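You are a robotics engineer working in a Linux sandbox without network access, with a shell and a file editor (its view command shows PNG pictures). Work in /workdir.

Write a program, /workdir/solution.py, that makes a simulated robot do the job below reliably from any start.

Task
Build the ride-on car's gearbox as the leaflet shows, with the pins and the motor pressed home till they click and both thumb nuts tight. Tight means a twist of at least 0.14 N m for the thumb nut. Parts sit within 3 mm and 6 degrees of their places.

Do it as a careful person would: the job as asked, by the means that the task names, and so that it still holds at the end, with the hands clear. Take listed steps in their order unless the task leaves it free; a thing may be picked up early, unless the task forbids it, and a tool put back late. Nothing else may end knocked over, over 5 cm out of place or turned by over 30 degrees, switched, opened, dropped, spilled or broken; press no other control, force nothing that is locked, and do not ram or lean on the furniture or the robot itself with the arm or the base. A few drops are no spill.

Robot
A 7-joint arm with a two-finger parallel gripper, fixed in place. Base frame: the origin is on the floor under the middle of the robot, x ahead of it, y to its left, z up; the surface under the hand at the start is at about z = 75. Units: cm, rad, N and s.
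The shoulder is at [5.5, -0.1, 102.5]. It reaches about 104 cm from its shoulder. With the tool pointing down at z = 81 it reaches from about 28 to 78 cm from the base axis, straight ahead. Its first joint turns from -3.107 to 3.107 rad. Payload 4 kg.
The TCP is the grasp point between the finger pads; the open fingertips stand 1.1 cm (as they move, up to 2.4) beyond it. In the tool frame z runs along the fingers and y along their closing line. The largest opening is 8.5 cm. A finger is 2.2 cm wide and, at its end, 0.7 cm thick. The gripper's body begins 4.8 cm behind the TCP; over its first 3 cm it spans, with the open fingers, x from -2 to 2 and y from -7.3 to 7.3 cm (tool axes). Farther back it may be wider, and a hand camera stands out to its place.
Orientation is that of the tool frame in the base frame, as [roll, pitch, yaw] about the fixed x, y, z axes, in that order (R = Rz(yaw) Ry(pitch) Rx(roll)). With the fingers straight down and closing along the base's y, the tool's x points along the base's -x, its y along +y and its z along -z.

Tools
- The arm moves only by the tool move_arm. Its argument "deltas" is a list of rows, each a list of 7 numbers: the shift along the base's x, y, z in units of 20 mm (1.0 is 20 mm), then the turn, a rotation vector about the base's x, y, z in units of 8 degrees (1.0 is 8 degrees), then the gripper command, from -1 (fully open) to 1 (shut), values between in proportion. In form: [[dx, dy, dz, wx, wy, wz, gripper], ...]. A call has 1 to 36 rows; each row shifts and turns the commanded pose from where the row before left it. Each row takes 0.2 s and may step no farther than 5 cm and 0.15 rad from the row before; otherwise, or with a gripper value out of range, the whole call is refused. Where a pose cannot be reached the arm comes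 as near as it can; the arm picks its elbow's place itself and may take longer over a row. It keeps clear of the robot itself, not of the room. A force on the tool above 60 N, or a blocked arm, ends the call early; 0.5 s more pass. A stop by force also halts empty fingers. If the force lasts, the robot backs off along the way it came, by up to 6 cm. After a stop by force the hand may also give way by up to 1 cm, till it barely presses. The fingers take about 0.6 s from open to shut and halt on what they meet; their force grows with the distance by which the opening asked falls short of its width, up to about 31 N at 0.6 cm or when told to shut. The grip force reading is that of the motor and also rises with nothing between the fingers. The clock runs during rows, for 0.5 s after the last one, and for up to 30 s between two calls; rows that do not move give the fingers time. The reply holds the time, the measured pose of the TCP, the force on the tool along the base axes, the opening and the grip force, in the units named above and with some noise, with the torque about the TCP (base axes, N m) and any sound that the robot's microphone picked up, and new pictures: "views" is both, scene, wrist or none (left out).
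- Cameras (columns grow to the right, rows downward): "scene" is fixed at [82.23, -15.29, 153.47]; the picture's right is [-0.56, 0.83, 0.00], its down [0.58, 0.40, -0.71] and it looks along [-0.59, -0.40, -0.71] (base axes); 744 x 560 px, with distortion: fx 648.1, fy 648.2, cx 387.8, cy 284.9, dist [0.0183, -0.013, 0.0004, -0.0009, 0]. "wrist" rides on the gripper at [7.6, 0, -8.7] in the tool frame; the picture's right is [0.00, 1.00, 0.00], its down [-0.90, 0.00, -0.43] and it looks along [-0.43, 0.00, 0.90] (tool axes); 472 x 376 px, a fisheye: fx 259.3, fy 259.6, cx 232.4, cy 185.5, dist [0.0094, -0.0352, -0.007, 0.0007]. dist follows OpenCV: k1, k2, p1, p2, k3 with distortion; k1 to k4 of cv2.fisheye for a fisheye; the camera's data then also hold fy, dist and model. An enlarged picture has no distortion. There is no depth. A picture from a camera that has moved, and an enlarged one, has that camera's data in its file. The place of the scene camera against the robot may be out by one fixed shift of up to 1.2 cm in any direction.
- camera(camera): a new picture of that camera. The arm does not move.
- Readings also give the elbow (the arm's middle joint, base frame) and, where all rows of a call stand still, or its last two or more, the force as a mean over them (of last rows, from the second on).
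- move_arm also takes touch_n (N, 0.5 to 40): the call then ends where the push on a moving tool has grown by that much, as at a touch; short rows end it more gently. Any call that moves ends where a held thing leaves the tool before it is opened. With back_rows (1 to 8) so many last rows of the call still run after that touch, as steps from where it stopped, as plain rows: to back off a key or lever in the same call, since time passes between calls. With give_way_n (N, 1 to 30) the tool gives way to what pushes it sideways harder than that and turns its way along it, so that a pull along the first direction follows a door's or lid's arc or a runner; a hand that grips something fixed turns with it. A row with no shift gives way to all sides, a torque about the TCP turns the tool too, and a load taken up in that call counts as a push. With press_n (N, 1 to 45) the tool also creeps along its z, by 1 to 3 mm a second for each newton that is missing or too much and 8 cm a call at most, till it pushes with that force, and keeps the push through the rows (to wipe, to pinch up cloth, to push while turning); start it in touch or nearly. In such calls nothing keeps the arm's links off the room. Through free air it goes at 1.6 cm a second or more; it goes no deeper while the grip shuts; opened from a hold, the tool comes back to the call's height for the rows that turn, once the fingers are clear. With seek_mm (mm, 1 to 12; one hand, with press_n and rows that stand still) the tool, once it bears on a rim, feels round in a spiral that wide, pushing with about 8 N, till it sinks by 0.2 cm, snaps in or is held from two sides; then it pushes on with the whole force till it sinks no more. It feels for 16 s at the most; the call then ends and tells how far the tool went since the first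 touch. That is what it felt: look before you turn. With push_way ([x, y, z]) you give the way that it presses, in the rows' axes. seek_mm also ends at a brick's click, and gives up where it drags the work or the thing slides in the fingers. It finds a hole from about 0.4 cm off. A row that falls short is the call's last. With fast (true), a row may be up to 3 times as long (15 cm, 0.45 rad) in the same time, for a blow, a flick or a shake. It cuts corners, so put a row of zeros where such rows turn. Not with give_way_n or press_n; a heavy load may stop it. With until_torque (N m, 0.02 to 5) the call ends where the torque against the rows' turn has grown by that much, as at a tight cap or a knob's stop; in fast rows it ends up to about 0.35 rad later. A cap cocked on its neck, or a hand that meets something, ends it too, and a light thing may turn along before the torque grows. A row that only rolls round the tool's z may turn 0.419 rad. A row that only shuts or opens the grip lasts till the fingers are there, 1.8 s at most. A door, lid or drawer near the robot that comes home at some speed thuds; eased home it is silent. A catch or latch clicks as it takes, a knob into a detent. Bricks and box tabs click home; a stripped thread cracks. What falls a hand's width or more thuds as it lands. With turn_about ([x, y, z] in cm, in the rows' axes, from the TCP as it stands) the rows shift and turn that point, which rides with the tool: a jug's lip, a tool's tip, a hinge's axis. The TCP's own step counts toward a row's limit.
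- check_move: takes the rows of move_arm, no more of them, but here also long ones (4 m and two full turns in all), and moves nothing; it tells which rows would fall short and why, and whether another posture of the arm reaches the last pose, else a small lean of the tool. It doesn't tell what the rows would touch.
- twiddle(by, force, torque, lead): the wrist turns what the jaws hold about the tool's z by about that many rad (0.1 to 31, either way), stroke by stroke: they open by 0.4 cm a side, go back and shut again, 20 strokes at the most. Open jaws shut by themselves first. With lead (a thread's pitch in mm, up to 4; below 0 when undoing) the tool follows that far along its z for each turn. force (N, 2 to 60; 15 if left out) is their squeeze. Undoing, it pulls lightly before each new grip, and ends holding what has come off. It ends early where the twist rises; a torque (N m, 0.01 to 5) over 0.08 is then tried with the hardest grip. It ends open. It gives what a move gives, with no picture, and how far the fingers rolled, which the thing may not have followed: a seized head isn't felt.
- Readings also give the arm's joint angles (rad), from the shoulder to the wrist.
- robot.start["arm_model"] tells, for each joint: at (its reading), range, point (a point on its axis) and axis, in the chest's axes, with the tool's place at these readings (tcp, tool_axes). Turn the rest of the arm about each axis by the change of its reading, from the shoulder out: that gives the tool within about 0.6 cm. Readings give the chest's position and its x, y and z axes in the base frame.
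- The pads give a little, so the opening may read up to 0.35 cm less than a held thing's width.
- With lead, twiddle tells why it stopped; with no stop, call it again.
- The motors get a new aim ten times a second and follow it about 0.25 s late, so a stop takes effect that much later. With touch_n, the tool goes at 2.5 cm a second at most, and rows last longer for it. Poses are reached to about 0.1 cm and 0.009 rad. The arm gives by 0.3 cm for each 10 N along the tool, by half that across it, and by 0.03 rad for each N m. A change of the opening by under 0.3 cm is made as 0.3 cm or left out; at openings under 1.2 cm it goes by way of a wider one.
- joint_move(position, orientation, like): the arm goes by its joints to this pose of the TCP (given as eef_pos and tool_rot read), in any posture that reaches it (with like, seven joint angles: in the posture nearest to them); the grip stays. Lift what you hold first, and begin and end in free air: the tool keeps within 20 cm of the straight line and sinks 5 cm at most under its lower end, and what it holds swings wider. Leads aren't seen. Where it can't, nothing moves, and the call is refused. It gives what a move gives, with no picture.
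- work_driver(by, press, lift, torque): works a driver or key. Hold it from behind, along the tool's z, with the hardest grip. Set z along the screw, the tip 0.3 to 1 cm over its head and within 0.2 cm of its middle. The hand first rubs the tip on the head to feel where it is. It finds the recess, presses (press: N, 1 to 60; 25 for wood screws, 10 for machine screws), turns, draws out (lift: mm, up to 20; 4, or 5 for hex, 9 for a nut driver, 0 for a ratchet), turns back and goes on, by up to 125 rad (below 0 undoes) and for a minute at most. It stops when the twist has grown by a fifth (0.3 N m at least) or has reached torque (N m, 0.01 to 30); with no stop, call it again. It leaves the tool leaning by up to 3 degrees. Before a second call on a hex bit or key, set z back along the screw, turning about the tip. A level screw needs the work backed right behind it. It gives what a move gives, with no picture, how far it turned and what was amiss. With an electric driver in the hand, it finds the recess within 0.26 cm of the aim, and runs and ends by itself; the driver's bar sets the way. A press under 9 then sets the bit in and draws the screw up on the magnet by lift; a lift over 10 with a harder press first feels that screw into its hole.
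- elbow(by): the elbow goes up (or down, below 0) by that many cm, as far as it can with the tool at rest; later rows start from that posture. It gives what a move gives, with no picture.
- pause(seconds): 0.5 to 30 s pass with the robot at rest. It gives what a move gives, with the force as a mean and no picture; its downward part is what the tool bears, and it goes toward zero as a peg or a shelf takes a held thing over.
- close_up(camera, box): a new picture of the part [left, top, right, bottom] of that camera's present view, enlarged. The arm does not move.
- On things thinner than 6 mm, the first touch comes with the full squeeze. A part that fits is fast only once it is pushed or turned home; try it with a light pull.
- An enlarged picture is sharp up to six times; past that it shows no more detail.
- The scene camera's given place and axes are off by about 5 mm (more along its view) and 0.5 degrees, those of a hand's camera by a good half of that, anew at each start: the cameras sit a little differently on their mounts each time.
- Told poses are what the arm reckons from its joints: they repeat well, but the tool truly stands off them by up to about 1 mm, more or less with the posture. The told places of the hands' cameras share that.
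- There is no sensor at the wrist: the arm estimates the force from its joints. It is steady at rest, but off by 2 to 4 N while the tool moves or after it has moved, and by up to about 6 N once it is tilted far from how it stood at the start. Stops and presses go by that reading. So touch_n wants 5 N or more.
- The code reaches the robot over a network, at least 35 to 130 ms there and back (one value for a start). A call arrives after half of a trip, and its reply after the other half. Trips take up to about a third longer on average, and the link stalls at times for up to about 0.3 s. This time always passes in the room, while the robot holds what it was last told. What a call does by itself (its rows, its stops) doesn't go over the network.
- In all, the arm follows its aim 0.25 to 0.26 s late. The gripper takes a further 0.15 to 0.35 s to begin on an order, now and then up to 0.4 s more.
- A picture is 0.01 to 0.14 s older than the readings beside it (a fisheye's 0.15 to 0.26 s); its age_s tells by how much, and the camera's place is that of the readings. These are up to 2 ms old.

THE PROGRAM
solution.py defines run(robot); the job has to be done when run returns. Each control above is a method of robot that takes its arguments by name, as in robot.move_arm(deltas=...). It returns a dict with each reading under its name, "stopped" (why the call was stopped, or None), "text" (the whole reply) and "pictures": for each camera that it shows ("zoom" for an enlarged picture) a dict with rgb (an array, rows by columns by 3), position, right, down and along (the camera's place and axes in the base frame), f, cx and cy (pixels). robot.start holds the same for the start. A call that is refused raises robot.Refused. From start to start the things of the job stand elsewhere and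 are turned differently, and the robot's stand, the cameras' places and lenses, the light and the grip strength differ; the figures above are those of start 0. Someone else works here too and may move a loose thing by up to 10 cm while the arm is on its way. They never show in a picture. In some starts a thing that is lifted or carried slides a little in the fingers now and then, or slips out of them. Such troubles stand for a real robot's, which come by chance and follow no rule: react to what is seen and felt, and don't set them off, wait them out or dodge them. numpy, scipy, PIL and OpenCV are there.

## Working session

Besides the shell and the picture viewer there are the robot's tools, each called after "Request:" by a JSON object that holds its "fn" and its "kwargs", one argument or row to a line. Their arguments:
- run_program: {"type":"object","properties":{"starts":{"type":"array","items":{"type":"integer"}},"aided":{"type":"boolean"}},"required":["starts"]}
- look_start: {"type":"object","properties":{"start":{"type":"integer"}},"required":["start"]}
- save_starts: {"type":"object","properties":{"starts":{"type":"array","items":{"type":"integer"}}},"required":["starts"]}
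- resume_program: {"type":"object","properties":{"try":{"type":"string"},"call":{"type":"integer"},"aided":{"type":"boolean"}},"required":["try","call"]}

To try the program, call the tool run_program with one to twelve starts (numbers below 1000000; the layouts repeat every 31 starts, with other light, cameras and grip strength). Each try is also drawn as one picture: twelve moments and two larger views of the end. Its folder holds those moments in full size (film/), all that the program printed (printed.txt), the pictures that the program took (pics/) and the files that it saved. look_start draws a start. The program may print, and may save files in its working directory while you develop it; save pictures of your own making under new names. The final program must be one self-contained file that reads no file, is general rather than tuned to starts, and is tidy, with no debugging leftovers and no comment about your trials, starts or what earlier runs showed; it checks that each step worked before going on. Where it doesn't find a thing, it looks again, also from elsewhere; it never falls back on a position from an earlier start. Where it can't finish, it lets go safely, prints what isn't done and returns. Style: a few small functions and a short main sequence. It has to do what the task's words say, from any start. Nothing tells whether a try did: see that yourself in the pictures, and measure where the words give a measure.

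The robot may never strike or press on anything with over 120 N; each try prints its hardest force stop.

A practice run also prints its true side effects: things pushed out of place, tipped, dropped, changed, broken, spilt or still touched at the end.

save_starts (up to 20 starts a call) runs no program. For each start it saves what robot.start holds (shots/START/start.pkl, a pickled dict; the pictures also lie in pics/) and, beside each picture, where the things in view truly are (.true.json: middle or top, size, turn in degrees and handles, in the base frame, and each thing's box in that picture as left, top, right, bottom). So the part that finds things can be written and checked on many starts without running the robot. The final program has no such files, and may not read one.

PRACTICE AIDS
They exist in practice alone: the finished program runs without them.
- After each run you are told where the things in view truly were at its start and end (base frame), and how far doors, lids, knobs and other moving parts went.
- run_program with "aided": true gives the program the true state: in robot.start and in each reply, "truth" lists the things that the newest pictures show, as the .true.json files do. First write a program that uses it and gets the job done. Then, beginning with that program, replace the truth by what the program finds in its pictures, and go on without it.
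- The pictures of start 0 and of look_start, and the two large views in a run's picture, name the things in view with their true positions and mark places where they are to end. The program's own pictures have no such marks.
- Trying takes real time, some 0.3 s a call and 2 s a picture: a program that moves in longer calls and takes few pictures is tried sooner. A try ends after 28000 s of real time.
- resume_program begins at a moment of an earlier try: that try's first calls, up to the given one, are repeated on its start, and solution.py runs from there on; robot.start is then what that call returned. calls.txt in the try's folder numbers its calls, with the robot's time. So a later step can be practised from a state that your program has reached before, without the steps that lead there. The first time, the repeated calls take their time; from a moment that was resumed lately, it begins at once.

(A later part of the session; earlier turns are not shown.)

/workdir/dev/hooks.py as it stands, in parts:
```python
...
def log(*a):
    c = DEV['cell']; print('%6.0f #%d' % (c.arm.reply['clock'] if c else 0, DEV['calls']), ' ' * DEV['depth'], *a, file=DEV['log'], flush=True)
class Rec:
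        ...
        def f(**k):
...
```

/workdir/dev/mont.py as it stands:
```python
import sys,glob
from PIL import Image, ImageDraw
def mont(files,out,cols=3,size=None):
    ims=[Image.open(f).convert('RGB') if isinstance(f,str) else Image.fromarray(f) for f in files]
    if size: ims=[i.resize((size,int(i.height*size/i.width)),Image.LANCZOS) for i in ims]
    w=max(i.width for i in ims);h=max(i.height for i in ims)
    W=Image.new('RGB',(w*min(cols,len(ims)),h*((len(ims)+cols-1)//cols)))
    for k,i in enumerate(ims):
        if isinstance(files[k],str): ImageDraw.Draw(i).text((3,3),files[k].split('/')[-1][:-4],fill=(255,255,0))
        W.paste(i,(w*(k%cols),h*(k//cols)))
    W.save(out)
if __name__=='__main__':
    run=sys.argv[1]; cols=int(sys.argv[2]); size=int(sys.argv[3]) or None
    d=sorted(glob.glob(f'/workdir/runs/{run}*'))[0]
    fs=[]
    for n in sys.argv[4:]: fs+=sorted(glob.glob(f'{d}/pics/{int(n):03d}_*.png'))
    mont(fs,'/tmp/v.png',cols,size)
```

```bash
                ex = [l for l in r['text'].split('\n') if l and not l.startswith(("joints allow", 'clock', 'eef_pos', 'tool_rot', 'force:', 'wrist_torque', 'grip_width', 'grasp_force', 'joint ang', 'elbow', 'chest', 'mean force'))]
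                print('%6.0f #%d' % (r['clock'], DEV['calls']), n, len(k.get('deltas', [])), r['eef_pos'], 'F', r['force'], 'w', r['grip_width'], 'q', rd(r['joint angles'], 1), ex, file=DEV['raw'], flush=True)
                for l in ex:
                    if 'as much as was ask' not in l and 'strokes' not in l: log('!', l[:230])
            return r
        return f
def state(cell):
    return dict(bodies={b.name: (None if b.pose is None else b.pose.copy(), b.held) for b in [cell.board, cell.fittings, cell.case, cell.leaflet] + cell.parts},
                cams={n: (c.pose.copy(), c.wood.copy()) for n, c in cell.arm.cameras.items()}, todo=[p.name for p in cell.to_do], aim=cell.arm.aim, opening=cell.arm.opening, lenses={n: {**l, 'rgb': np.zeros(l['rgb'].shape[:2] + (0,))} for n, l in cell.arm.lenses.items()}, reply={k: v for k, v in cell.arm.reply.items() if k != 'pictures'})
def restore(cell, st):
    B = {b.name: b for b in [cell.board, cell.fittings, cell.case, cell.leaflet] + cell.parts}
    for n, (p, h) in st['bodies'].items():
        B[n].pose, B[n].held = p, h
        if h: cell.arm.load = B[n]
    for n, (p, w) in st['cams'].items(): cell.arm.cameras[n].pose, cell.arm.cameras[n].wood = p, w
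    cell.to_do = [B[n] for n in st['todo']]; cell.arm.aim = st['aim']; cell.arm.opening = st['opening']; cell.arm.lenses = st['lenses']
    return B
def save(name, obj):
    pickle.dump(obj, open(name + '.pkl', 'wb'))
_zoom = Arm.zoom
def zoom(self, name, target, half):
    vs = _zoom(self, name, target, half)
    for v in vs:
        v.id = DEV['calls']; p = dict(v.picture); p['rgb'] = cv2.imencode('.png', p['rgb'])[1]
        save('v%04d' % v.id, dict(picture=p, name=name, tool=self.tool, width=self.width))
    return vs
Arm.zoom = zoom
def local(b):
    c = DEV['cell']
    if b.pose is None: return 'None'
    if b.held: return 'hand %s ax %s' % (rd(b.pose[:3, 3]), rd(b.pose[:3, 2], 3))
    T = b.pose if b is c.case or c.case.pose is None else inv(c.case.pose) @ b.pose
    return '%s t%.1f y%.1f' % (rd(T[:3, 3]), np.degrees(tilt(T)), np.degrees(heading_of(T[:, 0] if not b.shape.symmetric or b.seat is None else T[:, 2])))
_fit = fit
def fit(views, spreads, world, **k):
    c = DEV['cell']
    if DEV.get('insearch') or c is None: return _fit(views, spreads, world, **k)
    before = state(c); old = {t: t.pose for t in spreads}; _fit(views, spreads, world, **k); DEV['n'] += 1
    nm = lambda t: t.name if isinstance(t, Body) else [n for n, x in c.arm.cameras.items() if x is t][0]
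    save('f%03d' % DEV['n'], dict(kind='fit', views=[v.id for v in views], spreads={nm(t): s for t, s in spreads.items()}, k=k, before=before, after=state(c)))
    log('fit%d' % DEV['n'], [v.id for v in views], ' | '.join('%s d%s r%.1f' % (nm(t), rd(difference(old[t], t.pose)[:3]), np.degrees(norm(difference(old[t], t.pose)[3:]))) + (' a%s' % rd([agreement([v], t, world) for v in views]) if isinstance(t, Body) and t.seat else '') for t in spreads))
_search = search
def search(views, body, world, guesses, reach, rise=1.0):
    c = DEV['cell']; before = state(c); DEV['insearch'] = 1; t = time.time()
    try: s = _search(views, body, world, guesses, reach, rise)
    finally: DEV['insearch'] = 0
    DEV['n'] += 1
    save('f%03d' % DEV['n'], dict(kind='search', views=[v.id for v in views], body=body.name, guesses=guesses, reach=reach, rise=rise, before=before, after=state(c), score=s))
    log('search%d' % DEV['n'], body.name, [v.id for v in views], 'score %.2f' % s, local(body), '%.1fs' % (time.time() - t))
    return s
def traced(name, show=None):
    f = globals()[name]
    def g(*a, **k):
        t = time.time()
        try: r = f(*a, **k)
        except Setback as e: log(name, 'SETBACK', e); raise
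        if show: log(name, show(r, *a))
        return r
    globals()[name] = g
def gtxt(r, cell, part):
    T = part.pose @ r.tool
    return '%s cost %.2f lean %.0f slant %.0f w %.1f at %s twist %.0f' % (part.name, r.cost, np.degrees(np.pi - tilt(r.tool)), np.degrees(np.pi - tilt(T)), r.width, rd(r.tool[:3, 3]), np.degrees(posture(T)[6]))
traced('choose_grasp', gtxt)
traced('lower', lambda r, arm, part, d, s: '%.2f of %.2f off %s F %s' % (r, d, rd((part.where(arm.tool)[:3, 3] - mouth_of(part))[:2]), arm.reply['force']))
traced('press', lambda r, arm, s: 'clicked %s lag %.2f F %s depth %s' % (arm.clicked, arm.tool[2, 3] - arm.aim[2, 3], arm.reply['force'], arm.load and rd(depth_of(arm.load, arm.tool))))
traced('check', lambda r, c, p: '%s left %.2f off %s' % (local(p), p.seat.travel - depth_of(p, None), rd((p.pose[:3, 3] - mouth_of(p))[:2])))
traced('pick', lambda r, c, p: 'w %.2f %s' % (c.arm.width, local(p)))
traced('set_down', lambda r, c, p: local(p))
traced('measure_case', lambda r, c: '%s %s he %s' % (r, local(c.case), rd(difference(np.eye(4), c.arm.cameras['wrist'].pose), 3)))
traced('survey', lambda r, c, v: '; '.join(p.name + ' ' + local(p) for p in c.to_do if p.shape.colour))
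traced('attempt', lambda r, c, p: '%s %s' % (p.name, 'HOME' if r else 'not home'))
_install = install
def install(cell, part):
    save('s_%s' % part.name.replace(' ', ''), state(cell)); log('=====', part.name)
    if part.name == OPT.get('stop'): raise Setback('dev stop')
    _install(cell, part)
_Cell = Cell
def Cell(robot):
    if OPT.get('resume'): robot.start = {**robot.start, 'pictures': {}}
    DEV['cell'] = _Cell(robot); return DEV['cell']
_prepare = prepare
def prepare(cell):
    if OPT.get('resume'): restore(cell, pickle.load(open(OPT['resume'], 'rb')))
    else: _prepare(cell)
_run = run
def run(robot):
    DEV['log'] = open('log.txt', 'w'); DEV['raw'] = open('raw.txt', 'w'); t = time.time()
    try: _run(Rec(robot))
    except Exception: log(traceback.format_exc()); raise
    finally: log('end, real %.0f s' % (time.time() - t), 'TODO', [p.name for p in DEV['cell'].to_do]); save('s_end', state(DEV['cell']))
E
cat > build.py <<'E'
import sys,glob
src=''.join(open(f).read() for f in sorted(glob.glob('/workdir/dev/src/*.py')))
open('/workdir/dev/clean.py','w').write(src)
opt=dict(a.split('=') for a in sys.argv[1:] if '=' in a)
if 'final' not in sys.argv: src+='\nOPT = %r\n'%opt+open('/workdir/dev/hooks.py').read()+(open('/workdir/dev/'+opt['extra']).read() if 'extra' in opt else '')
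open('/workdir/solution.py','w').write(src); compile(src,'s','exec')
E
cat > off.py <<'E'
"offline helpers"
import sys,glob,pickle,os,time,numpy as np,cv2
os.system('cat /workdir/dev/src/*.py > /workdir/dev/clean.py')
sys.path[:0]=['/workdir/dev','/workdir']
from clean import *
import clean
from mont import mont
_h=open('/workdir/dev/hooks.py').read(); exec(_h[_h.index('def state'):_h.index('def save')])
def rd(x,k=2): return np.round(np.asarray(x,float),k).tolist()
def rundir(r): return sorted(glob.glob(f'/workdir/runs/{r}'+('' if 'start' in r else '*')))[0]
class Fake:
    def __init__(s,st): s.start={**st['reply'],'pictures':st['lenses']}
def cell_of(st):
    c=Cell(Fake(st)); c.B=restore(c,st); return c
def load(r,name): return pickle.load(open(f'{rundir(r)}/{name}.pkl','rb'))
def view(r,i,c):
    d=load(r,'v%04d'%i); p=d['picture']; p['rgb']=cv2.imdecode(p['rgb'],1); v=View(p,c.arm.cameras[d['name']],d['tool'],d['width']); v.id=i; return v
def draw(v,bodies,world,crop=None):
    im=v.picture['rgb'].copy()
    for b,col in zip(bodies,[(255,0,255),(0,255,255),(255,255,0)]*9):
        if b.pose is None: continue
        T=b.where(v.tool); l,n=v.edges(b.shape,T,[w for w in world if w is not b])
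        for p in v.project(apply(T,l))[0] if len(l) else []: cv2.circle(im,tuple(np.round(p*16).astype(int)),11,col,-1,cv2.LINE_AA,4)
    if crop:
        (u,),(s,)=v.project(point(bodies[0].where(v.tool),bodies[0].shape.centre)); h=int(crop/s); im=cv2.getRectSubPix(im,(2*h,2*h),tuple(map(float,u))); im=cv2.resize(im,(472,472))
    h,w=im.shape[:2]
    return im if w==472 else cv2.resize(im[:,(w-h)//2:(w+h)//2],(472,472),interpolation=cv2.INTER_AREA)
def show(r,n,when='after',crop=None):
    f=load(r,'f%03d'%n); c=cell_of(f[when]); bs=[c.B[k] for k in (f['spreads'] if f['kind']=='fit' else [f['body']]) if k in c.B]
    return [draw(view(r,i,c),bs,c.world,crop) for i in f['views']]
if __name__=='__main__':
    ims=[]; 
    for a in sys.argv[3:]:
        if 'start' in a: r=a
        else: ims+=show(r,int(a))
    mont(ims,'/tmp/v.png',int(sys.argv[1]),int(sys.argv[2]) or None)
E
cat > t_spot.py <<'E'
from off import *
from tools_list import things,frame
for s in map(int,sys.argv[1:]):
    d=pickle.load(open(f'/workdir/shots/{s}/start.pkl','rb'))
    class R:
        start=d
        def close_up(self,camera,box):
            p=dict(d['pictures'][camera]); K=np.array([[p['f'],0,p['cx']],[0,p['f'],p['cy']],[0,0,1]]); p['rgb']=cv2.undistort(p['rgb'],K,p['dist']); return dict(pictures=dict(zoom=p))
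    c=Cell(R()); t=time.time(); sc=[]
    def srch(*a,**k): sc.append(search(*a,**k)); return sc[-1]
    clean.search=srch
    ok=spot_case(c); o,a,_=frame(things(s))
    print(s,ok,rd(sorted(sc)[::-1][:3]),c.case.pose is not None and (rd(c.case.pose[:2,3]-o),round(np.degrees((heading_of(c.case.pose[:,0])-a+1)%(2*np.pi)-1))),'%.1fs'%(time.time()-t), rd(abs(c.arm.eye('wrist',c.arm.tool)[:3,:3]-np.array([d['pictures']['wrist'][k] for k in('right','down','along')]).T).max(),3))
E
python3 t_spot.py $(seq 0 19)
```

```text
0 True [1.08, 0.44, 0.4] ([0.83, 0.97], 0) 10.2s 0.002
1 True [1.45, 0.5, 0.5] ([0.64, 0.73], -1) 10.3s 0.002
2 True [1.62, 1.6, 0.41] ([0.92, -0.53], -1) 9.1s 0.003
3 True [1.44, 0.44, 0.26] ([0.9, 1.62], 1) 10.9s 0.002
4 True [0.86, 0.53, 0.33] ([-0.24, -1.19], 178) 7.2s 0.001
5 True [1.62, 0.37, 0.3] ([1.24, -1.57], 1) 7.8s 0.001
6 True [1.44, 1.4, 0.31] ([-0.48, -1.36], 0) 11.8s 0.002
7 True [1.42, 0.51, 0.32] ([-1.47, 0.4], 2) 5.5s 0.002
8 True [1.13, 0.51, 0.49] ([-0.75, 0.28], -2) 10.0s 0.002
9 True [1.65, 1.63, 0.5] ([0.88, -0.09], 1) 14.0s 0.001
10 True [1.51, 0.49, 0.46] ([0.03, 1.47], 2) 11.5s 0.001
11 True [1.58, 1.58, 0.54] ([0.38, 0.7], 0) 9.6s 0.001
12 True [1.7, 1.67, 0.5] ([-0.74, -1.06], -1) 10.4s 0.002
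13 True [1.74, 1.69, 0.5] ([1.09, -0.52], -1) 13.3s 0.001
14 True [1.63, 0.72, 0.48] ([-1.12, -0.43], 0) 8.8s 0.001
15 True [1.68, 1.58, 0.61] ([1.5, 0.01], 0) 12.6s 0.002
16 True [1.75, 0.54, 0.53] ([-0.22, -1.05], 1) 7.4s 0.001
17 True [1.61, 0.45, 0.31] ([1.15, -1.16], 1) 10.1s 0.003
18 True [1.49, 0.89, 0.67] ([-2.1, 1.02], 0) 10.0s 0.002
19 True [1.62, 0.7, 0.51] ([0.4, -0.33], 1) 9.0s 0.003
```

```bash
cd /workdir
python3 dev/build.py 'stop=pin 2'
```

```text
(no output)
```

Request:
{"fn": "run_program", "kwargs": {
  "starts": [14]
}}

```text
start 14: the program ran to its end; ended at 440 s after 250 calls; force stops 0; side effects: none; picture: runs/012_start14/film.png
truly, at the start (base frame, cm): output gear middle [4.0, -57.6, 77.4], turned 93.0 degrees; blue gear middle [33.4, -34.9, 77.7], turned 148.0 degrees; orange gear middle [-0.3, -43.3, 77.7], turned 63.0 degrees; green gear middle [17.0, -57.4, 77.6], turned -75.0 degrees; gearbox cover middle [47.2, -59.3, 78.8], turned -9.0 degrees; steel pin middle [58.2, -39.3, 79.0], turned 180.0 degrees; steel pin middle [54.8, -39.3, 79.0], turned 180.0 degrees; steel pin middle [51.4, -39.3, 79.0], turned 180.0 degrees; steel pin middle [48.0, -39.3, 79.0], turned 180.0 degrees; thumb nut middle [63.8, -43.4, 77.0], turned -102.0 degrees; thumb nut middle [34.6, -54.0, 77.0], turned -15.0 degrees; drive motor middle [11.4, -37.9, 79.7], turned 108.0 degrees; gearbox case middle [31.9, -45.5, 79.9], turned 180.0 degrees; gearbox job board middle [32.0, -45.5, 77.1], turned 180.0 degrees
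truly, at the end (base frame, cm): output gear middle [4.0, -57.6, 77.4], turned 93.0 degrees; blue gear middle [33.4, -34.9, 77.7], turned 148.0 degrees; orange gear middle [-3.0, -44.8, 76.4], turned 62.0 degrees; green gear middle [17.0, -57.4, 77.6], turned -75.0 degrees; gearbox cover middle [47.2, -59.3, 78.8], turned -9.0 degrees; steel pin middle [10.4, -47.9, 79.1], turned 53.0 degrees; thumb nut middle [34.6, -54.0, 77.0], turned -15.0 degrees; drive motor middle [11.4, -37.9, 79.7], turned 108.0 degrees; gearbox case middle [5.9, -43.5, 80.7], turned 148.0 degrees; toy gearbox leaflet middle [15.0, -73.0, 88.3], turned 180.0 degrees; gearbox job board middle [32.0, -45.5, 77.1], turned 180.0 degrees; test button middle [42.0, -70.0, 77.0], slid to -0.0 (shut 0.0, open 0.3); battery tester middle [42.0, -74.0, 76.5], turned 180.0 degrees
truly, parts that move: test button slides from 0 (shut) to 3 (open) mm: -0 at the start, -0 to -0 on the way, -0 at the end
pin 1: it does not go in
clearing the hand: the arm did not get there
pin 1: it is no longer there
pin 1: it is no longer there
pin 1: it is no longer there
pin 1: the fingers met something
pin 1: the fingers met something
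pin 1: the fingers met something
Stopped: the pin 1 is not in place. Not done: pin 1, pin 2, pin 3, pin 4, output gear, blue gear, orange gear, green gear, cover, thumb nut 1, thumb nut 2, motor
```

```bash
cd /workdir; cut -c1-220 runs/012_start14/log.txt | grep -v 'search.*score 0\.[0-3]' | head -75
```

```text
     0 #1  ! out of reach, approached as far as the arm can: row 1
     2 #2  search1 case [2] score 1.66 [30.89, -46.03, 75.82] t0.9 y179.9 2.1s
     2 #2  search2 case [2] score 0.60 [27.6, -45.12, 76.64] t1.1 y178.7 2.2s
    18 #4  search5 case [4] score 1.69 [32.02, -45.36, 76.42] t0.1 y179.9 0.3s
    40 #11  fit6 [4, 6, 9, 11] case d[-0.13, -0.13, -0.0] r0.1 | wrist d[0.19, -0.12, -0.02] r0.2
    40 #11  measure_case True [31.89, -45.49, 76.4] t0.0 y179.8 he [0.186, -0.124, -0.017, -0.002, -0.001, 0.002]
    55 #19  fit7 [13, 15, 17, 19] board d[0.06, 0.07, -0.04] r0.1
    55 #21  fit8 [20, 21] case d[-0.0, -0.0, -0.0] r0.0 | scene d[-1.24, -0.05, -0.38] r0.6
    55 #21  search9 leaflet [20, 13, 15, 17, 19] score 0.73 [16.84, 17.82, -0.94] t60.0 y0.1 0.3s
    55 #21  search10 output gear [19, 17] score 1.41 [27.89, 12.1, 0.69] t172.1 y112.1 2.6s
    55 #21  search12 output gear [19, 17] score 0.59 [28.6, -20.17, 1.36] t90.5 y-11.5 2.2s
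    55 #21  search13 output gear [19] score 0.73 [40.77, -25.54, 3.18] t124.6 y90.8 1.3s
    55 #21  search15 blue gear [15, 17] score 1.30 [-1.47, -10.61, -0.42] t4.6 y172.6 3.3s
    55 #21  search16 orange gear [19, 17] score 1.00 [32.2, -2.3, 0.01] t2.8 y116.7 2.9s
    55 #21  search17 orange gear [17, 15] score 0.53 [8.19, 10.39, -1.66] t8.7 y8.8 2.7s
    55 #21  search18 green gear [17, 19] score 1.56 [14.95, 11.85, 0.12] t1.9 y158.0 3.6s
    55 #21  search19 cover [15, 13] score 1.80 [-15.29, 13.77, -0.04] t1.1 y170.9 3.0s
    55 #21  search20 cover [17, 15] score 0.56 [4.74, 22.27, -0.7] t7.4 y179.9 2.5s
    55 #21  search24 thumb nut 1 [13, 15] score 1.54 [-32.05, -2.3, -0.15] t7.6 y27.6 6.0s
    55 #21  search25 thumb nut 1 [15, 17] score 1.58 [-3.13, 8.75, -0.1] t22.4 y-37.6 6.4s
    55 #21  search26 thumb nut 1 [15, 13] score 1.16 [-10.06, 24.27, -0.44] t117.9 y-91.2 6.9s
    55 #21  search27 thumb nut 1 [15, 17] score 1.52 [-10.27, 24.0, 0.16] t116.9 y-90.2 7.2s
    55 #21  search29 thumb nut 2 [13, 15] score 1.54 [-32.05, -2.3, -0.15] t7.6 y27.6 7.0s
    55 #21  search30 thumb nut 2 [15, 17] score 1.41 [-3.1, 8.78, 0.21] t27.3 y-39.2 5.5s
    55 #21  search31 thumb nut 2 [15, 13] score 1.16 [-10.06, 24.27, -0.44] t117.9 y-91.2 6.6s
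    55 #21  search32 thumb nut 2 [15, 17] score 1.52 [-10.27, 24.0, 0.16] t116.9 y-90.2 6.7s
    55 #21  search34 motor [17, 15] score 0.42 [0.04, 3.75, 13.46] t179.0 y93.8 8.3s
    55 #21  search35 motor [19, 17] score 1.24 [20.43, -7.62, 0.02] t0.3 y153.3 4.3s
    55 #21  search36 motor [17, 15] score 0.49 [2.99, 2.63, 1.43] t81.2 y-89.2 7.8s
    55 #21  search37 motor [19, 17] score 0.45 [42.23, -18.45, -0.25] t92.1 y-178.0 3.0s
    55 #21  search38 motor [15, 17] score 0.75 [-4.4, 2.6, 3.52] t80.7 y-91.1 8.2s
    55 #21  survey output gear [27.89, 12.1, 0.69] t172.1 y112.1; blue gear [-1.47, -10.61, -0.42] t4.6 y172.6; orange gear [32.2, -2.3, 0.01] t2.8 y116.7; green gear [14.95, 11.85, 0.12] t1.9 y158.0; cover [-15.29, 13.7
    55 #21  ===== pin 1
    94 #25  search39 pin 1 [23, 25] score 1.39 [-16.29, -6.47, 0.02] t3.3 y46.1 1.9s
    94 #25  fit40 [23, 25] pin 1 d[0.0, 0.0, 0.0] r0.0 a[1.06, 1.64]
    94 #25  choose_grasp pin 1 cost 0.03 lean 0 slant 3 w 0.5 at [-0.0, 0.0, 5.89] twist 44
   103 #27  fit41 [27] pin 1 d[-0.03, -0.23, -0.02] r2.4 a[1.45]
   111 #30  pick w 0.47 hand [0.07, -0.0, 5.88] ax [0.0, 0.0, -1.0]
   115 #32  fit42 [32] case d[0.01, 0.03, 0.04] r0.1
   115 #33  fit43 [33] pin 1 d[-0.36, -0.07, -0.29] r7.3 a[1.6]
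   118 #36  fit44 [32, 35, 36] pin 1 d[-0.06, 0.04, -0.09] r1.5 a[0.0, 1.47, 1.59] | case d[-0.04, -0.02, -0.04] r0.2 | scene d[-0.06, -0.0, -0.0] r0.0
   126 #42  lower -0.43 of 0.50 off [0.19, -0.19] F [-0.2, 2.3, -0.4]
   128 #45  fit45 [32, 44, 45] pin 1 d[-0.32, -0.06, -0.1] r5.0 a[0.0, 1.29, 1.42] | case d[0.03, -0.01, 0.05] r0.1 | scene d[-0.06, -0.07, 0.02] r0.0
   139 #54  lower -0.50 of 0.50 off [0.06, -0.03] F [0.8, 3.5, -1.9]
   140 #57  fit46 [32, 56, 57] pin 1 d[-0.13, 0.03, -0.04] r1.9 a[0.0, 1.49, 1.28] | case d[-0.03, 0.02, -0.04] r0.2 | scene d[0.04, 0.09, -0.02] r0.0
   150 #65  lower -0.45 of 0.50 off [0.15, -0.19] F [1.9, 2.2, -0.1]
   151 #68  fit47 [32, 67, 68] pin 1 d[-0.19, 0.02, -0.04] r2.0 a[0.0, 1.57, 1.24] | case d[-0.0, -0.0, 0.02] r0.4 | scene d[-0.01, 0.08, -0.02] r0.0
   161 #75  lower -0.42 of 0.50 off [0.26, -0.24] F [1.0, 1.9, 0.0]
   162 #78  fit48 [32, 77, 78] pin 1 d[0.2, -0.0, -0.14] r1.0 a[0.0, 1.41, 1.39] | case d[0.1, 0.01, 0.09] r0.2 | scene d[0.02, -0.13, 0.01] r0.0
   173 #87  lower -0.57 of 0.50 off [-0.06, 0.09] F [-0.6, 2.0, -0.2]
   174 #90  fit49 [32, 89, 90] pin 1 d[0.29, -0.01, 0.06] r2.2 a[0.0, 1.31, 1.23] | case d[-0.0, 0.01, -0.02] r0.2 | scene d[0.01, -0.04, -0.01] r0.0
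   185 #99  lower -0.55 of 0.50 off [0.03, -0.11] F [-0.6, 1.1, -1.3]
   186 #102  fit50 [32, 101, 102] pin 1 d[-0.01, -0.02, 0.01] r1.3 a[0.0, 1.27, 1.14] | case d[-0.06, -0.03, -0.03] r0.3 | scene d[0.0, 0.05, 0.04] r0.0
   196 #110  lower -0.54 of 0.50 off [0.07, 0.05] F [2.2, 2.8, -3.1]
   197 #113  fit51 [32, 112, 113] pin 1 d[0.06, 0.04, 0.03] r0.8 a[0.0, 1.37, 1.3] | case d[0.01, -0.01, 0.0] r0.4 | scene d[0.01, 0.0, -0.03] r0.0
   208 #122  lower -0.49 of 0.50 off [-0.03, -0.06] F [1.0, 1.9, -0.8]
   209 #125  fit52 [32, 124, 125] pin 1 d[-0.22, -0.01, -0.02] r2.3 a[0.0, 1.45, 1.2] | case d[-0.0, -0.02, 0.09] r0.5 | scene d[-0.05, 0.0, -0.01] r0.0
   221 #134  lower -0.33 of 0.50 off [0.26, -0.19] F [-0.2, 3.4, -0.8]
   222 #137  fit53 [32, 136, 137] pin 1 d[-0.13, 0.01, -0.08] r2.4 a[0.0, 1.45, 1.37] | case d[0.04, -0.01, 0.05] r0.2 | scene d[0.03, 0.01, -0.02] r0.0
   229 #142  lower -0.41 of 0.50 off [-0.2, 0.2] F [2.3, 0.2, -2.0]
   230 #145  fit54 [32, 144, 145] pin 1 d[0.02, -0.0, -0.01] r0.5 a[0.0, 1.48, 1.37] | case d[-0.02, 0.03, -0.06] r0.4 | scene d[-0.01, -0.03, 0.01] r0.0
   239 #152  lower -0.35 of 0.50 off [0.18, -0.29] F [-0.1, 2.1, -1.9]
   240 #155  fit55 [32, 154, 155] pin 1 d[-0.35, -0.0, -0.14] r4.6 a[0.0, 1.24, 1.48] | case d[-0.02, -0.03, -0.02] r0.3 | scene d[-0.0, 0.01, 0.01] r0.0
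   252 #164  lower -0.49 of 0.50 off [0.02, 0.09] F [0.9, 3.3, -1.7]
   253 #167  fit56 [32, 166, 167] pin 1 d[0.4, -0.01, 0.06] r3.1 a[0.0, 1.38, 0.81] | case d[0.03, 0.05, 0.0] r0.5 | scene d[0.05, -0.01, -0.0] r0.0
   264 #176  lower -0.44 of 0.50 off [-0.06, -0.08] F [1.1, 2.1, -1.5]
   265 #177  attempt SETBACK it does not go in
   271 #178  set_down SETBACK the arm did not get there
   277 #182  ! heard: snap
   280 #183  set_down [20.92, 1.99, 1.58] t8.8 y94.5
   286 #187  search57 pin 1 [185, 187] score 1.53 [20.59, 1.4, 2.82] t116.3 y93.4 2.6s
   286 #187  fit58 [185, 187] pin 1 d[-0.01, -0.0, -0.05] r3.5 a[1.79, 1.36]
   286 #187  choose_grasp pin 1 cost 4.56 lean 90 slant 27 w 0.5 at [-2.34, -0.0, 4.15] twist -3
   299 #189  fit59 [189] pin 1 d[-0.11, 0.23, 0.02] r1.6 a[-0.0]
   299 #189  pick SETBACK it is no longer there
```

```bash
cd /workdir && wc dev/src/*.py && cat dev/src/1_models.py
```

```text
  295  1878 13542 dev/src/1_models.py
  254  1626 13233 dev/src/2_vision.py
  185  1074  8667 dev/src/3_arm.py
  542  3077 24902 dev/src/4_job.py
 1276  7655 60344 total
"""Builds the ride-on car's gearbox: four pins, four gears, cover, two thumb nuts, motor.

Each thing is modelled as a few rounded prisms. That one model gives the edges to match in
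the pictures, tells what hides what, and keeps the hand clear of it.
Units are cm, rad and N. Poses are 4x4 matrices, in the base frame unless said otherwise.
"""
from collections import namedtuple
from functools import lru_cache

import cv2
import numpy as np
from numpy.lib.stride_tricks import sliding_window_view
from numpy.linalg import inv, norm
from scipy.spatial.transform import Rotation


class Setback(Exception):
    """A step did not work out."""


# ---------------------------------------------------------------- poses

X, Y, Z = np.eye(3)


def pose(position=(0, 0, 0), turn=(0, 0, 0)):
    """Poses from positions and rotation vectors."""
    position, turn = np.broadcast_arrays(np.asarray(position, float), np.asarray(turn, float))
    poses = np.tile(np.eye(4), position.shape[:-1] + (1, 1))
    rotations = Rotation.from_rotvec(turn.reshape(-1, 3).copy()).as_matrix()
    poses[..., :3, :3] = rotations.reshape(position.shape + (3,))
    poses[..., :3, 3] = position
    return poses


def about(axis, angles):
    return pose(turn=np.multiply.outer(angles, axis))


def apply(poses, points):
    return points @ np.swapaxes(poses[..., :3, :3], -1, -2) + poses[..., None, :3, 3]


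def point(poses, local):
    return poses[..., :3, :3] @ np.asarray(local, float) + poses[..., :3, 3]


def difference(start, end):
    """The shift and the rotation vector that lead from one pose to another."""
    turn = Rotation.from_matrix(end[:3, :3] @ start[:3, :3].T).as_rotvec()
    return np.r_[end[:3, 3] - start[:3, 3], turn]


def nudged(start, step):
    """The pose shifted by step[:3] and turned about its own origin by step[3:]."""
    end = pose(turn=step[3:]) @ start
    end[:3, 3] = start[:3, 3] + step[:3]
    return end


def raised(poses, height):
    return pose(np.multiply.outer(height, Z)) @ poses


def tilt(poses):
    """The angle between a pose's z and the upright."""
    return np.arccos(np.clip(poses[..., 2, 2], -1, 1))


def swing(start, end):
    """The rotation vector of the shortest turn between two unit vectors."""
    axis = np.cross(start, end)
    sine = norm(axis, axis=-1, keepdims=True)
    return axis / (sine + 1e-12) * np.arctan2(sine, np.sum(start * end, -1, keepdims=True))


def grid(*axes):
    return np.stack(np.meshgrid(*axes, indexing='ij'), -1).reshape(-1, len(axes))


def circle(count):
    return np.arange(count) * 2 * np.pi / count


DOWN = about(X, np.pi)


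# ---------------------------------------------------------------- shapes

# A rectangle grown by a radius, standing from low to high. Its edges name the lines that
# show in pictures: top, bottom, sides, inner top. Painted ones have the shape's colour.
Prism = namedtuple('Prism', 'x y half_x half_y radius low high wall edges painted')
# Where the pads may close on a part, and from which headings round its axis.
Handle = namedtuple('Handle', 'x y width low high headings cost', defaults=(circle(24), 0))
# Log red/green, log blue/green and log brightness, less those of the board's wood.
Colour = namedtuple('Colour', 'mean spread')


def rod(radius, low, high, edges='', at=(0, 0), wall=999, painted=True):
    return Prism(*at, 0, 0, radius, low, high, wall, edges, painted)


def block(half_x, half_y, low, high, edges='', at=(0, 0), radius=0, wall=999, painted=True):
    return Prism(*at, half_x - radius, half_y - radius, radius, low, high, wall, edges, painted)


def ring(radius, height, at=(0, 0)):
    return rod(radius, height, height, 't', at)


def outline(prism, height, spacing, inset=0):
    """Points round a prism at some height, each followed by its tangent."""
    radius, half = prism.radius - inset, np.array([prism.half_x, prism.half_y])
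    count = 4 * max(3, round(np.pi / 2 * radius / spacing)) if radius else 0
    normals = np.exp(2j * np.pi * (np.arange(count) + .5) / max(count, 1))[:, None].view(float)
    pieces = [np.c_[np.sign(normals) * half + radius * normals, normals[:, ::-1] * [-1, 1]]]
    for along in np.eye(2)[half > 0]:
        steps = np.linspace(-1, 1, int(2 * half @ along / spacing) + 2)[:, None] * half * along
        for side in (-1, 1):
            pieces.append(np.c_[steps + side * (half + radius) * along[::-1], 0 * steps + along])
    flat = np.concatenate(pieces)
    return np.insert(flat + [prism.x, prism.y, 0, 0], [2, 4], [height, 0], axis=1)


def flanks(prism, eye, spacing):
    """Points and tangents of the two upright lines that bound a prism as seen from the eye."""
    centre, half = np.array([prism.x, prism.y]), np.array([prism.half_x, prism.half_y])
    heights = np.arange(prism.low + spacing / 2, prism.high, spacing)[:, None]
    lines = []
    for side in (-1, 1):
        corner = centre
        for _ in range(2):
            way = eye[:2] - corner
            angle = np.arctan2(way[1], way[0]) + side * np.arccos(min(1, prism.radius / norm(way)))
            normal = np.array([np.cos(angle), np.sin(angle)])
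            corner = centre + np.sign(normal) * half
        lines.append(np.r_[corner + prism.radius * normal, 0, Z] + heights * np.r_[Z, 0, 0, 0])
    return np.concatenate(lines)


class Shape:
    """The model of a thing. Grain is the size of the cells in which it is searched for."""

    def __init__(self, prisms, grain=.3, colour=None, handles=(), symmetric=True):
        self.prisms, self.grain, self.colour = prisms, grain, colour
        self.handles, self.symmetric = handles, symmetric
        solids = [p for p in prisms if p.high > p.low]
        self.table = np.array([p[:8] for p in solids]).T
        self.rims = np.concatenate([np.zeros((0, 6))] + [
            outline(p, height, 1.5 * grain, inset) for p in prisms for key, height, inset in
            (('t', p.high, 0), ('b', p.low, 0), ('i', p.high, p.wall)) if key in p.edges])
        self.hulls = [(p.painted, self._skin(p, p.high - p.low)) for p in solids]
        self.hull = np.concatenate([hull for _, hull in self.hulls])
        self.skin = np.concatenate([self._skin(p, self._spacing(p)) for p in solids])
        self.centre = (self.hull.min(0) + self.hull.max(0)) / 2
        self.radius = norm(self.hull - self.centre, axis=1).max()

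    @staticmethod
    def _spacing(prism):
        return max(.6, (min(prism.half_x, prism.half_y) + prism.radius) * .6)

    def _skin(self, prism, rise):
        heights = np.linspace(prism.low, prism.high, round((prism.high - prism.low) / rise + .49) + 1)
        return np.concatenate([outline(prism, z, self._spacing(prism))[:, :3] for z in heights])

    def edges(self, eye):
        """Points and tangents of the lines to be expected from the eye, hidden ones too."""
        sides = [flanks(p, eye, 1.5 * self.grain) for p in self.prisms if 's' in p.edges]
        return np.concatenate([self.rims] + sides)

    def _section(self, x, y):
        """Signed distances from the prisms' outlines, for x and y taken from their middles."""
        half_x, half_y, radius = self.table[2:5]
        x, y = abs(x) - half_x, abs(y) - half_y
        return np.hypot(np.maximum(x, 0), np.maximum(y, 0)) + np.minimum(np.maximum(x, y), 0) - radius

    def distance(self, points):
        """The signed distance of points from the shape."""
        x, y, z = np.moveaxis(points, -1, 0)[..., None]
        low, high, wall = self.table[5:]
        across = self._section(x - self.table[0], y - self.table[1])
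        across, along = np.maximum(across, -across - wall), np.maximum(low - z, z - high)
        outside = np.hypot(np.maximum(across, 0), np.maximum(along, 0))
        return (outside + np.minimum(np.maximum(across, along), 0)).min(-1)

    def hides(self, points, eye, skin=.015):
        """Which of the points the shape hides from the eye."""
        length = norm(eye - points, axis=1)[:, None]
        dx, dy, dz = ((eye - points) / length + 1e-9).T[..., None]
        x, y, z = points.T[..., None]
        middle_x, middle_y, half_x, half_y, _, low, high, wall = self.table
        x, y = x - middle_x, y - middle_y
        levels = np.array([low + skin - z, high - skin - z]) / dz
        enter, leave = np.maximum(levels.min(0), 0), np.minimum(levels.max(0), length - 3)
        nearest = [((i * half_x - x) * dx + (j * half_y - y) * dy) / (dx * dx + dy * dy)
                   for i, j in ((0, 0), (1, 1), (1, -1), (-1, 1), (-1, -1))]
        steps = np.clip([enter, leave, *nearest], enter, leave)
        gaps = self._section(x + steps * dx, y + steps * dy)
        return ((enter < leave) & (gaps.min(0) < -skin) & (gaps.max(0) > skin - wall)).any(1)


def fingertip(opening):
    """How far the fingertips stand beyond the TCP."""
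    return np.sqrt(5.712 ** 2 - (opening / 2 - .49) ** 2) - 3.27


@lru_cache(maxsize=None)
def hand_shape(opening):
    tip, half = fingertip(opening), opening / 2
    fingers = [prism for side in (-1, 1) for prism in (
        block(1.1, .35, tip - 3.75, tip, at=(0, side * (half + .35))),
        block(.8, .3, tip - 3.75, tip - .6, at=(0, side * (half + 1))),
        block(1.6, 1.4, -3, tip - 3.75, at=(0, side * (half + 1.4))))]
    return Shape(fingers + [
        block(2, min(half + 4.6, 7.3), -4.8, -3, wall=3.6), block(2, 7, -7.8, -4.8),
        rod(3.8, -17, -7.8), block(1.5, 1.5, -11.5, -8.5, at=(8.2, 0)),
        block(1.4, 2.5, -12.5, -8, at=(-5.1, 0)), block(3.6, 4.5, -17, -14, at=(3.6, 0)),
        rod(4.7, -37, -17)])


def gear_shape(teeth, pinion, wheel, hub, top, colour):
    """A gear of module 1 mm: its pinion below, the wheel, and the hub on top."""
    pitch, (low, high) = teeth / 20, wheel
    prisms = [rod(pitch + .08, low, high, 'tb'), ring(pitch - .42, high), rod(hub, high, top, 'tbs'),
              ring(.27, top), ring(.27, 0)] + ([rod(pinion / 20 + .08, 0, low, 'bs')] if pinion else [])
    handles = [Handle(0, 0, 2 * hub, high, top), Handle(0, 0, 2 * pitch + .2, low, high, cost=3)]
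    return Shape(prisms, .03 * pitch + .03, colour, handles)


# The board, the case and the leaflet have their z = 0 on the board, and x toward the motor.
BOARD_Z, BOARD_THICKNESS = 76.4, 1.4
BOSSES = [(-4.7, 0, 1.2), (-.74, 1.061, 1.2), (1.8, -.717, 2.15), (4.337, .466, 3.08)]
STUDS = [(-1.6, -3.1), (2.4, 3.1)]
RACK = [(x, -6.2) for x in (-16.1, -19.5, -22.9, -26.3)]
MOTOR_AXIS = (6.701, .05)
WOOD = (.17, -.36, 4.8)

BOARD = Shape([block(33, 14, -BOARD_THICKNESS, 0, 't'), block(90, 60, -30, -BOARD_THICKNESS)])
FITTINGS = Shape(
    [block(6.2, 1.15, 0, 1.35, 't', (-21.2, -6.2)), rod(1.9, 0, 2.8, 'ts', (8.8, 10))]
    + [rod(.25, 0, 1.5, at=(x, y)) for x in (16.3, 26.3) for y in (-7, 7)]
    + [block(1.05, .55, 0, 1, at=(x, y)) for x in (-4.2, 0, 4.2) for y in (-5, 5)]
    + [block(.55, 1.05, 0, 1, at=(x, 0)) for x in (-9.57, 9.57)])
LEAFLET = Shape([block(21, 15.1, -8, 0, 't', (0, 15.1))], grain=.4)
CASE = Shape(
    [block(9, 4.4, 0, 2.13, 'tbi', radius=3.06, wall=.31), block(8.8, 4.2, 0, .3, radius=2.9)]
    + [prism for x, y, top in BOSSES for prism in (
        rod(.51, .3, top - .14, 'ts', (x, y)), ring(.262, top - .14, (x, y)))]
    + [prism for at in STUDS for prism in (
        rod(.465, .3, 5.55, 'ts', at), rod(.24, 5.55, 7.02, 's', at), ring(.155, 7.1, at))],
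    .12, Colour((-.2, .39, -.3), (.09, .12, 1)), symmetric=False)
COVER = Shape(
    [block(9, 4.4, 0, 3.62, 'tbs', radius=3.06), block(2.5, .55, 3.62, 4.85, 'tbs', (-.5, 0)),
     rod(1.69, 3.62, 4.62, 'tbsi', MOTOR_AXIS, wall=.254), ring(.71, 3.77, MOTOR_AXIS),
     rod(1.5, 3.62, 3.96, 'tb', (-5.5, 0))] + [ring(.28, 3.62, at) for at in STUDS],
    .15, Colour((-.12, .19, .2), (.06, .07, .8)),
    [Handle(-.5, 0, 1.2, 3.62, 4.85, circle(2)), Handle(-.5, 0, 5, 3.62, 4.85, circle(2) + np.pi / 2, 1.5),
     Handle(*MOTOR_AXIS, 3.38, 3.62, 4.62, cost=3)], symmetric=False)
PIN = Shape([rod(.25, .08, 5.12, 's'), ring(.16, 5.2), ring(.16, 0)], .06,
            handles=[Handle(0, 0, .5, 3.5, 5.2)])
NUT = Shape([rod(1.08, .3, 1.3, 'tbs'), rod(.7, 0, .3, 'bs'), ring(.28, 1.3), ring(.28, 0)], .05,
            Colour((.8, .18, -.5), (.3, .2, 1.2)), [Handle(0, 0, 2.16, .3, 1.3)])
MOTOR = Shape(
    [rod(.55, 0, .8, 'tbs', painted=False), rod(.12, .8, 1.6, painted=False),
     rod(.55, 1.6, 1.9, painted=False), rod(1.385, 1.9, 5.85, 'tbs', painted=False),
     rod(1.385, 5.85, 6.35, 'ts'), rod(.41, 6.35, 6.7, 't', painted=False)],
    .09, Colour((-.2, .42, -1.2), (.14, .2, .6)), [Handle(0, 0, 2.77, 3.6, 6.3)])
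GEARS = {
    'output gear': gear_shape(68, 0, (0, .8), 1.05, 2.0, Colour((-.15, .29, .5), (.07, .09, .6))),
    'blue gear': gear_shape(50, 14, (.9, 1.7), .65, 2.6, Colour((-.6, .8, -.2), (.2, .25, 1.2))),
    'orange gear': gear_shape(44, 12, (.9, 1.7), .65, 2.6, Colour((.4, -.44, -.1), (.12, .22, 1.2))),
    'green gear': gear_shape(38, 12, (.9, 1.7), .65, 2.4, Colour((-.8, -.2, -.3), (.25, .25, 1.2)))}


class Body:
    """A thing in the room. Its pose is None till it is found, and in the tool frame while held."""

    def __init__(self, name, shape, seat=None, place=None):
        self.name, self.shape, self.seat, self.pose = name, shape, seat, place
        self.held = False

    def frame(self, tool):
        return tool if self.held else np.eye(4)

    def where(self, tool):
        return self.frame(tool) @ self.pose

    @property
    def centre(self):
        return point(self.pose, self.shape.centre)

    def distance(self, points):
        return self.shape.distance(apply(inv(self.pose), points))
```

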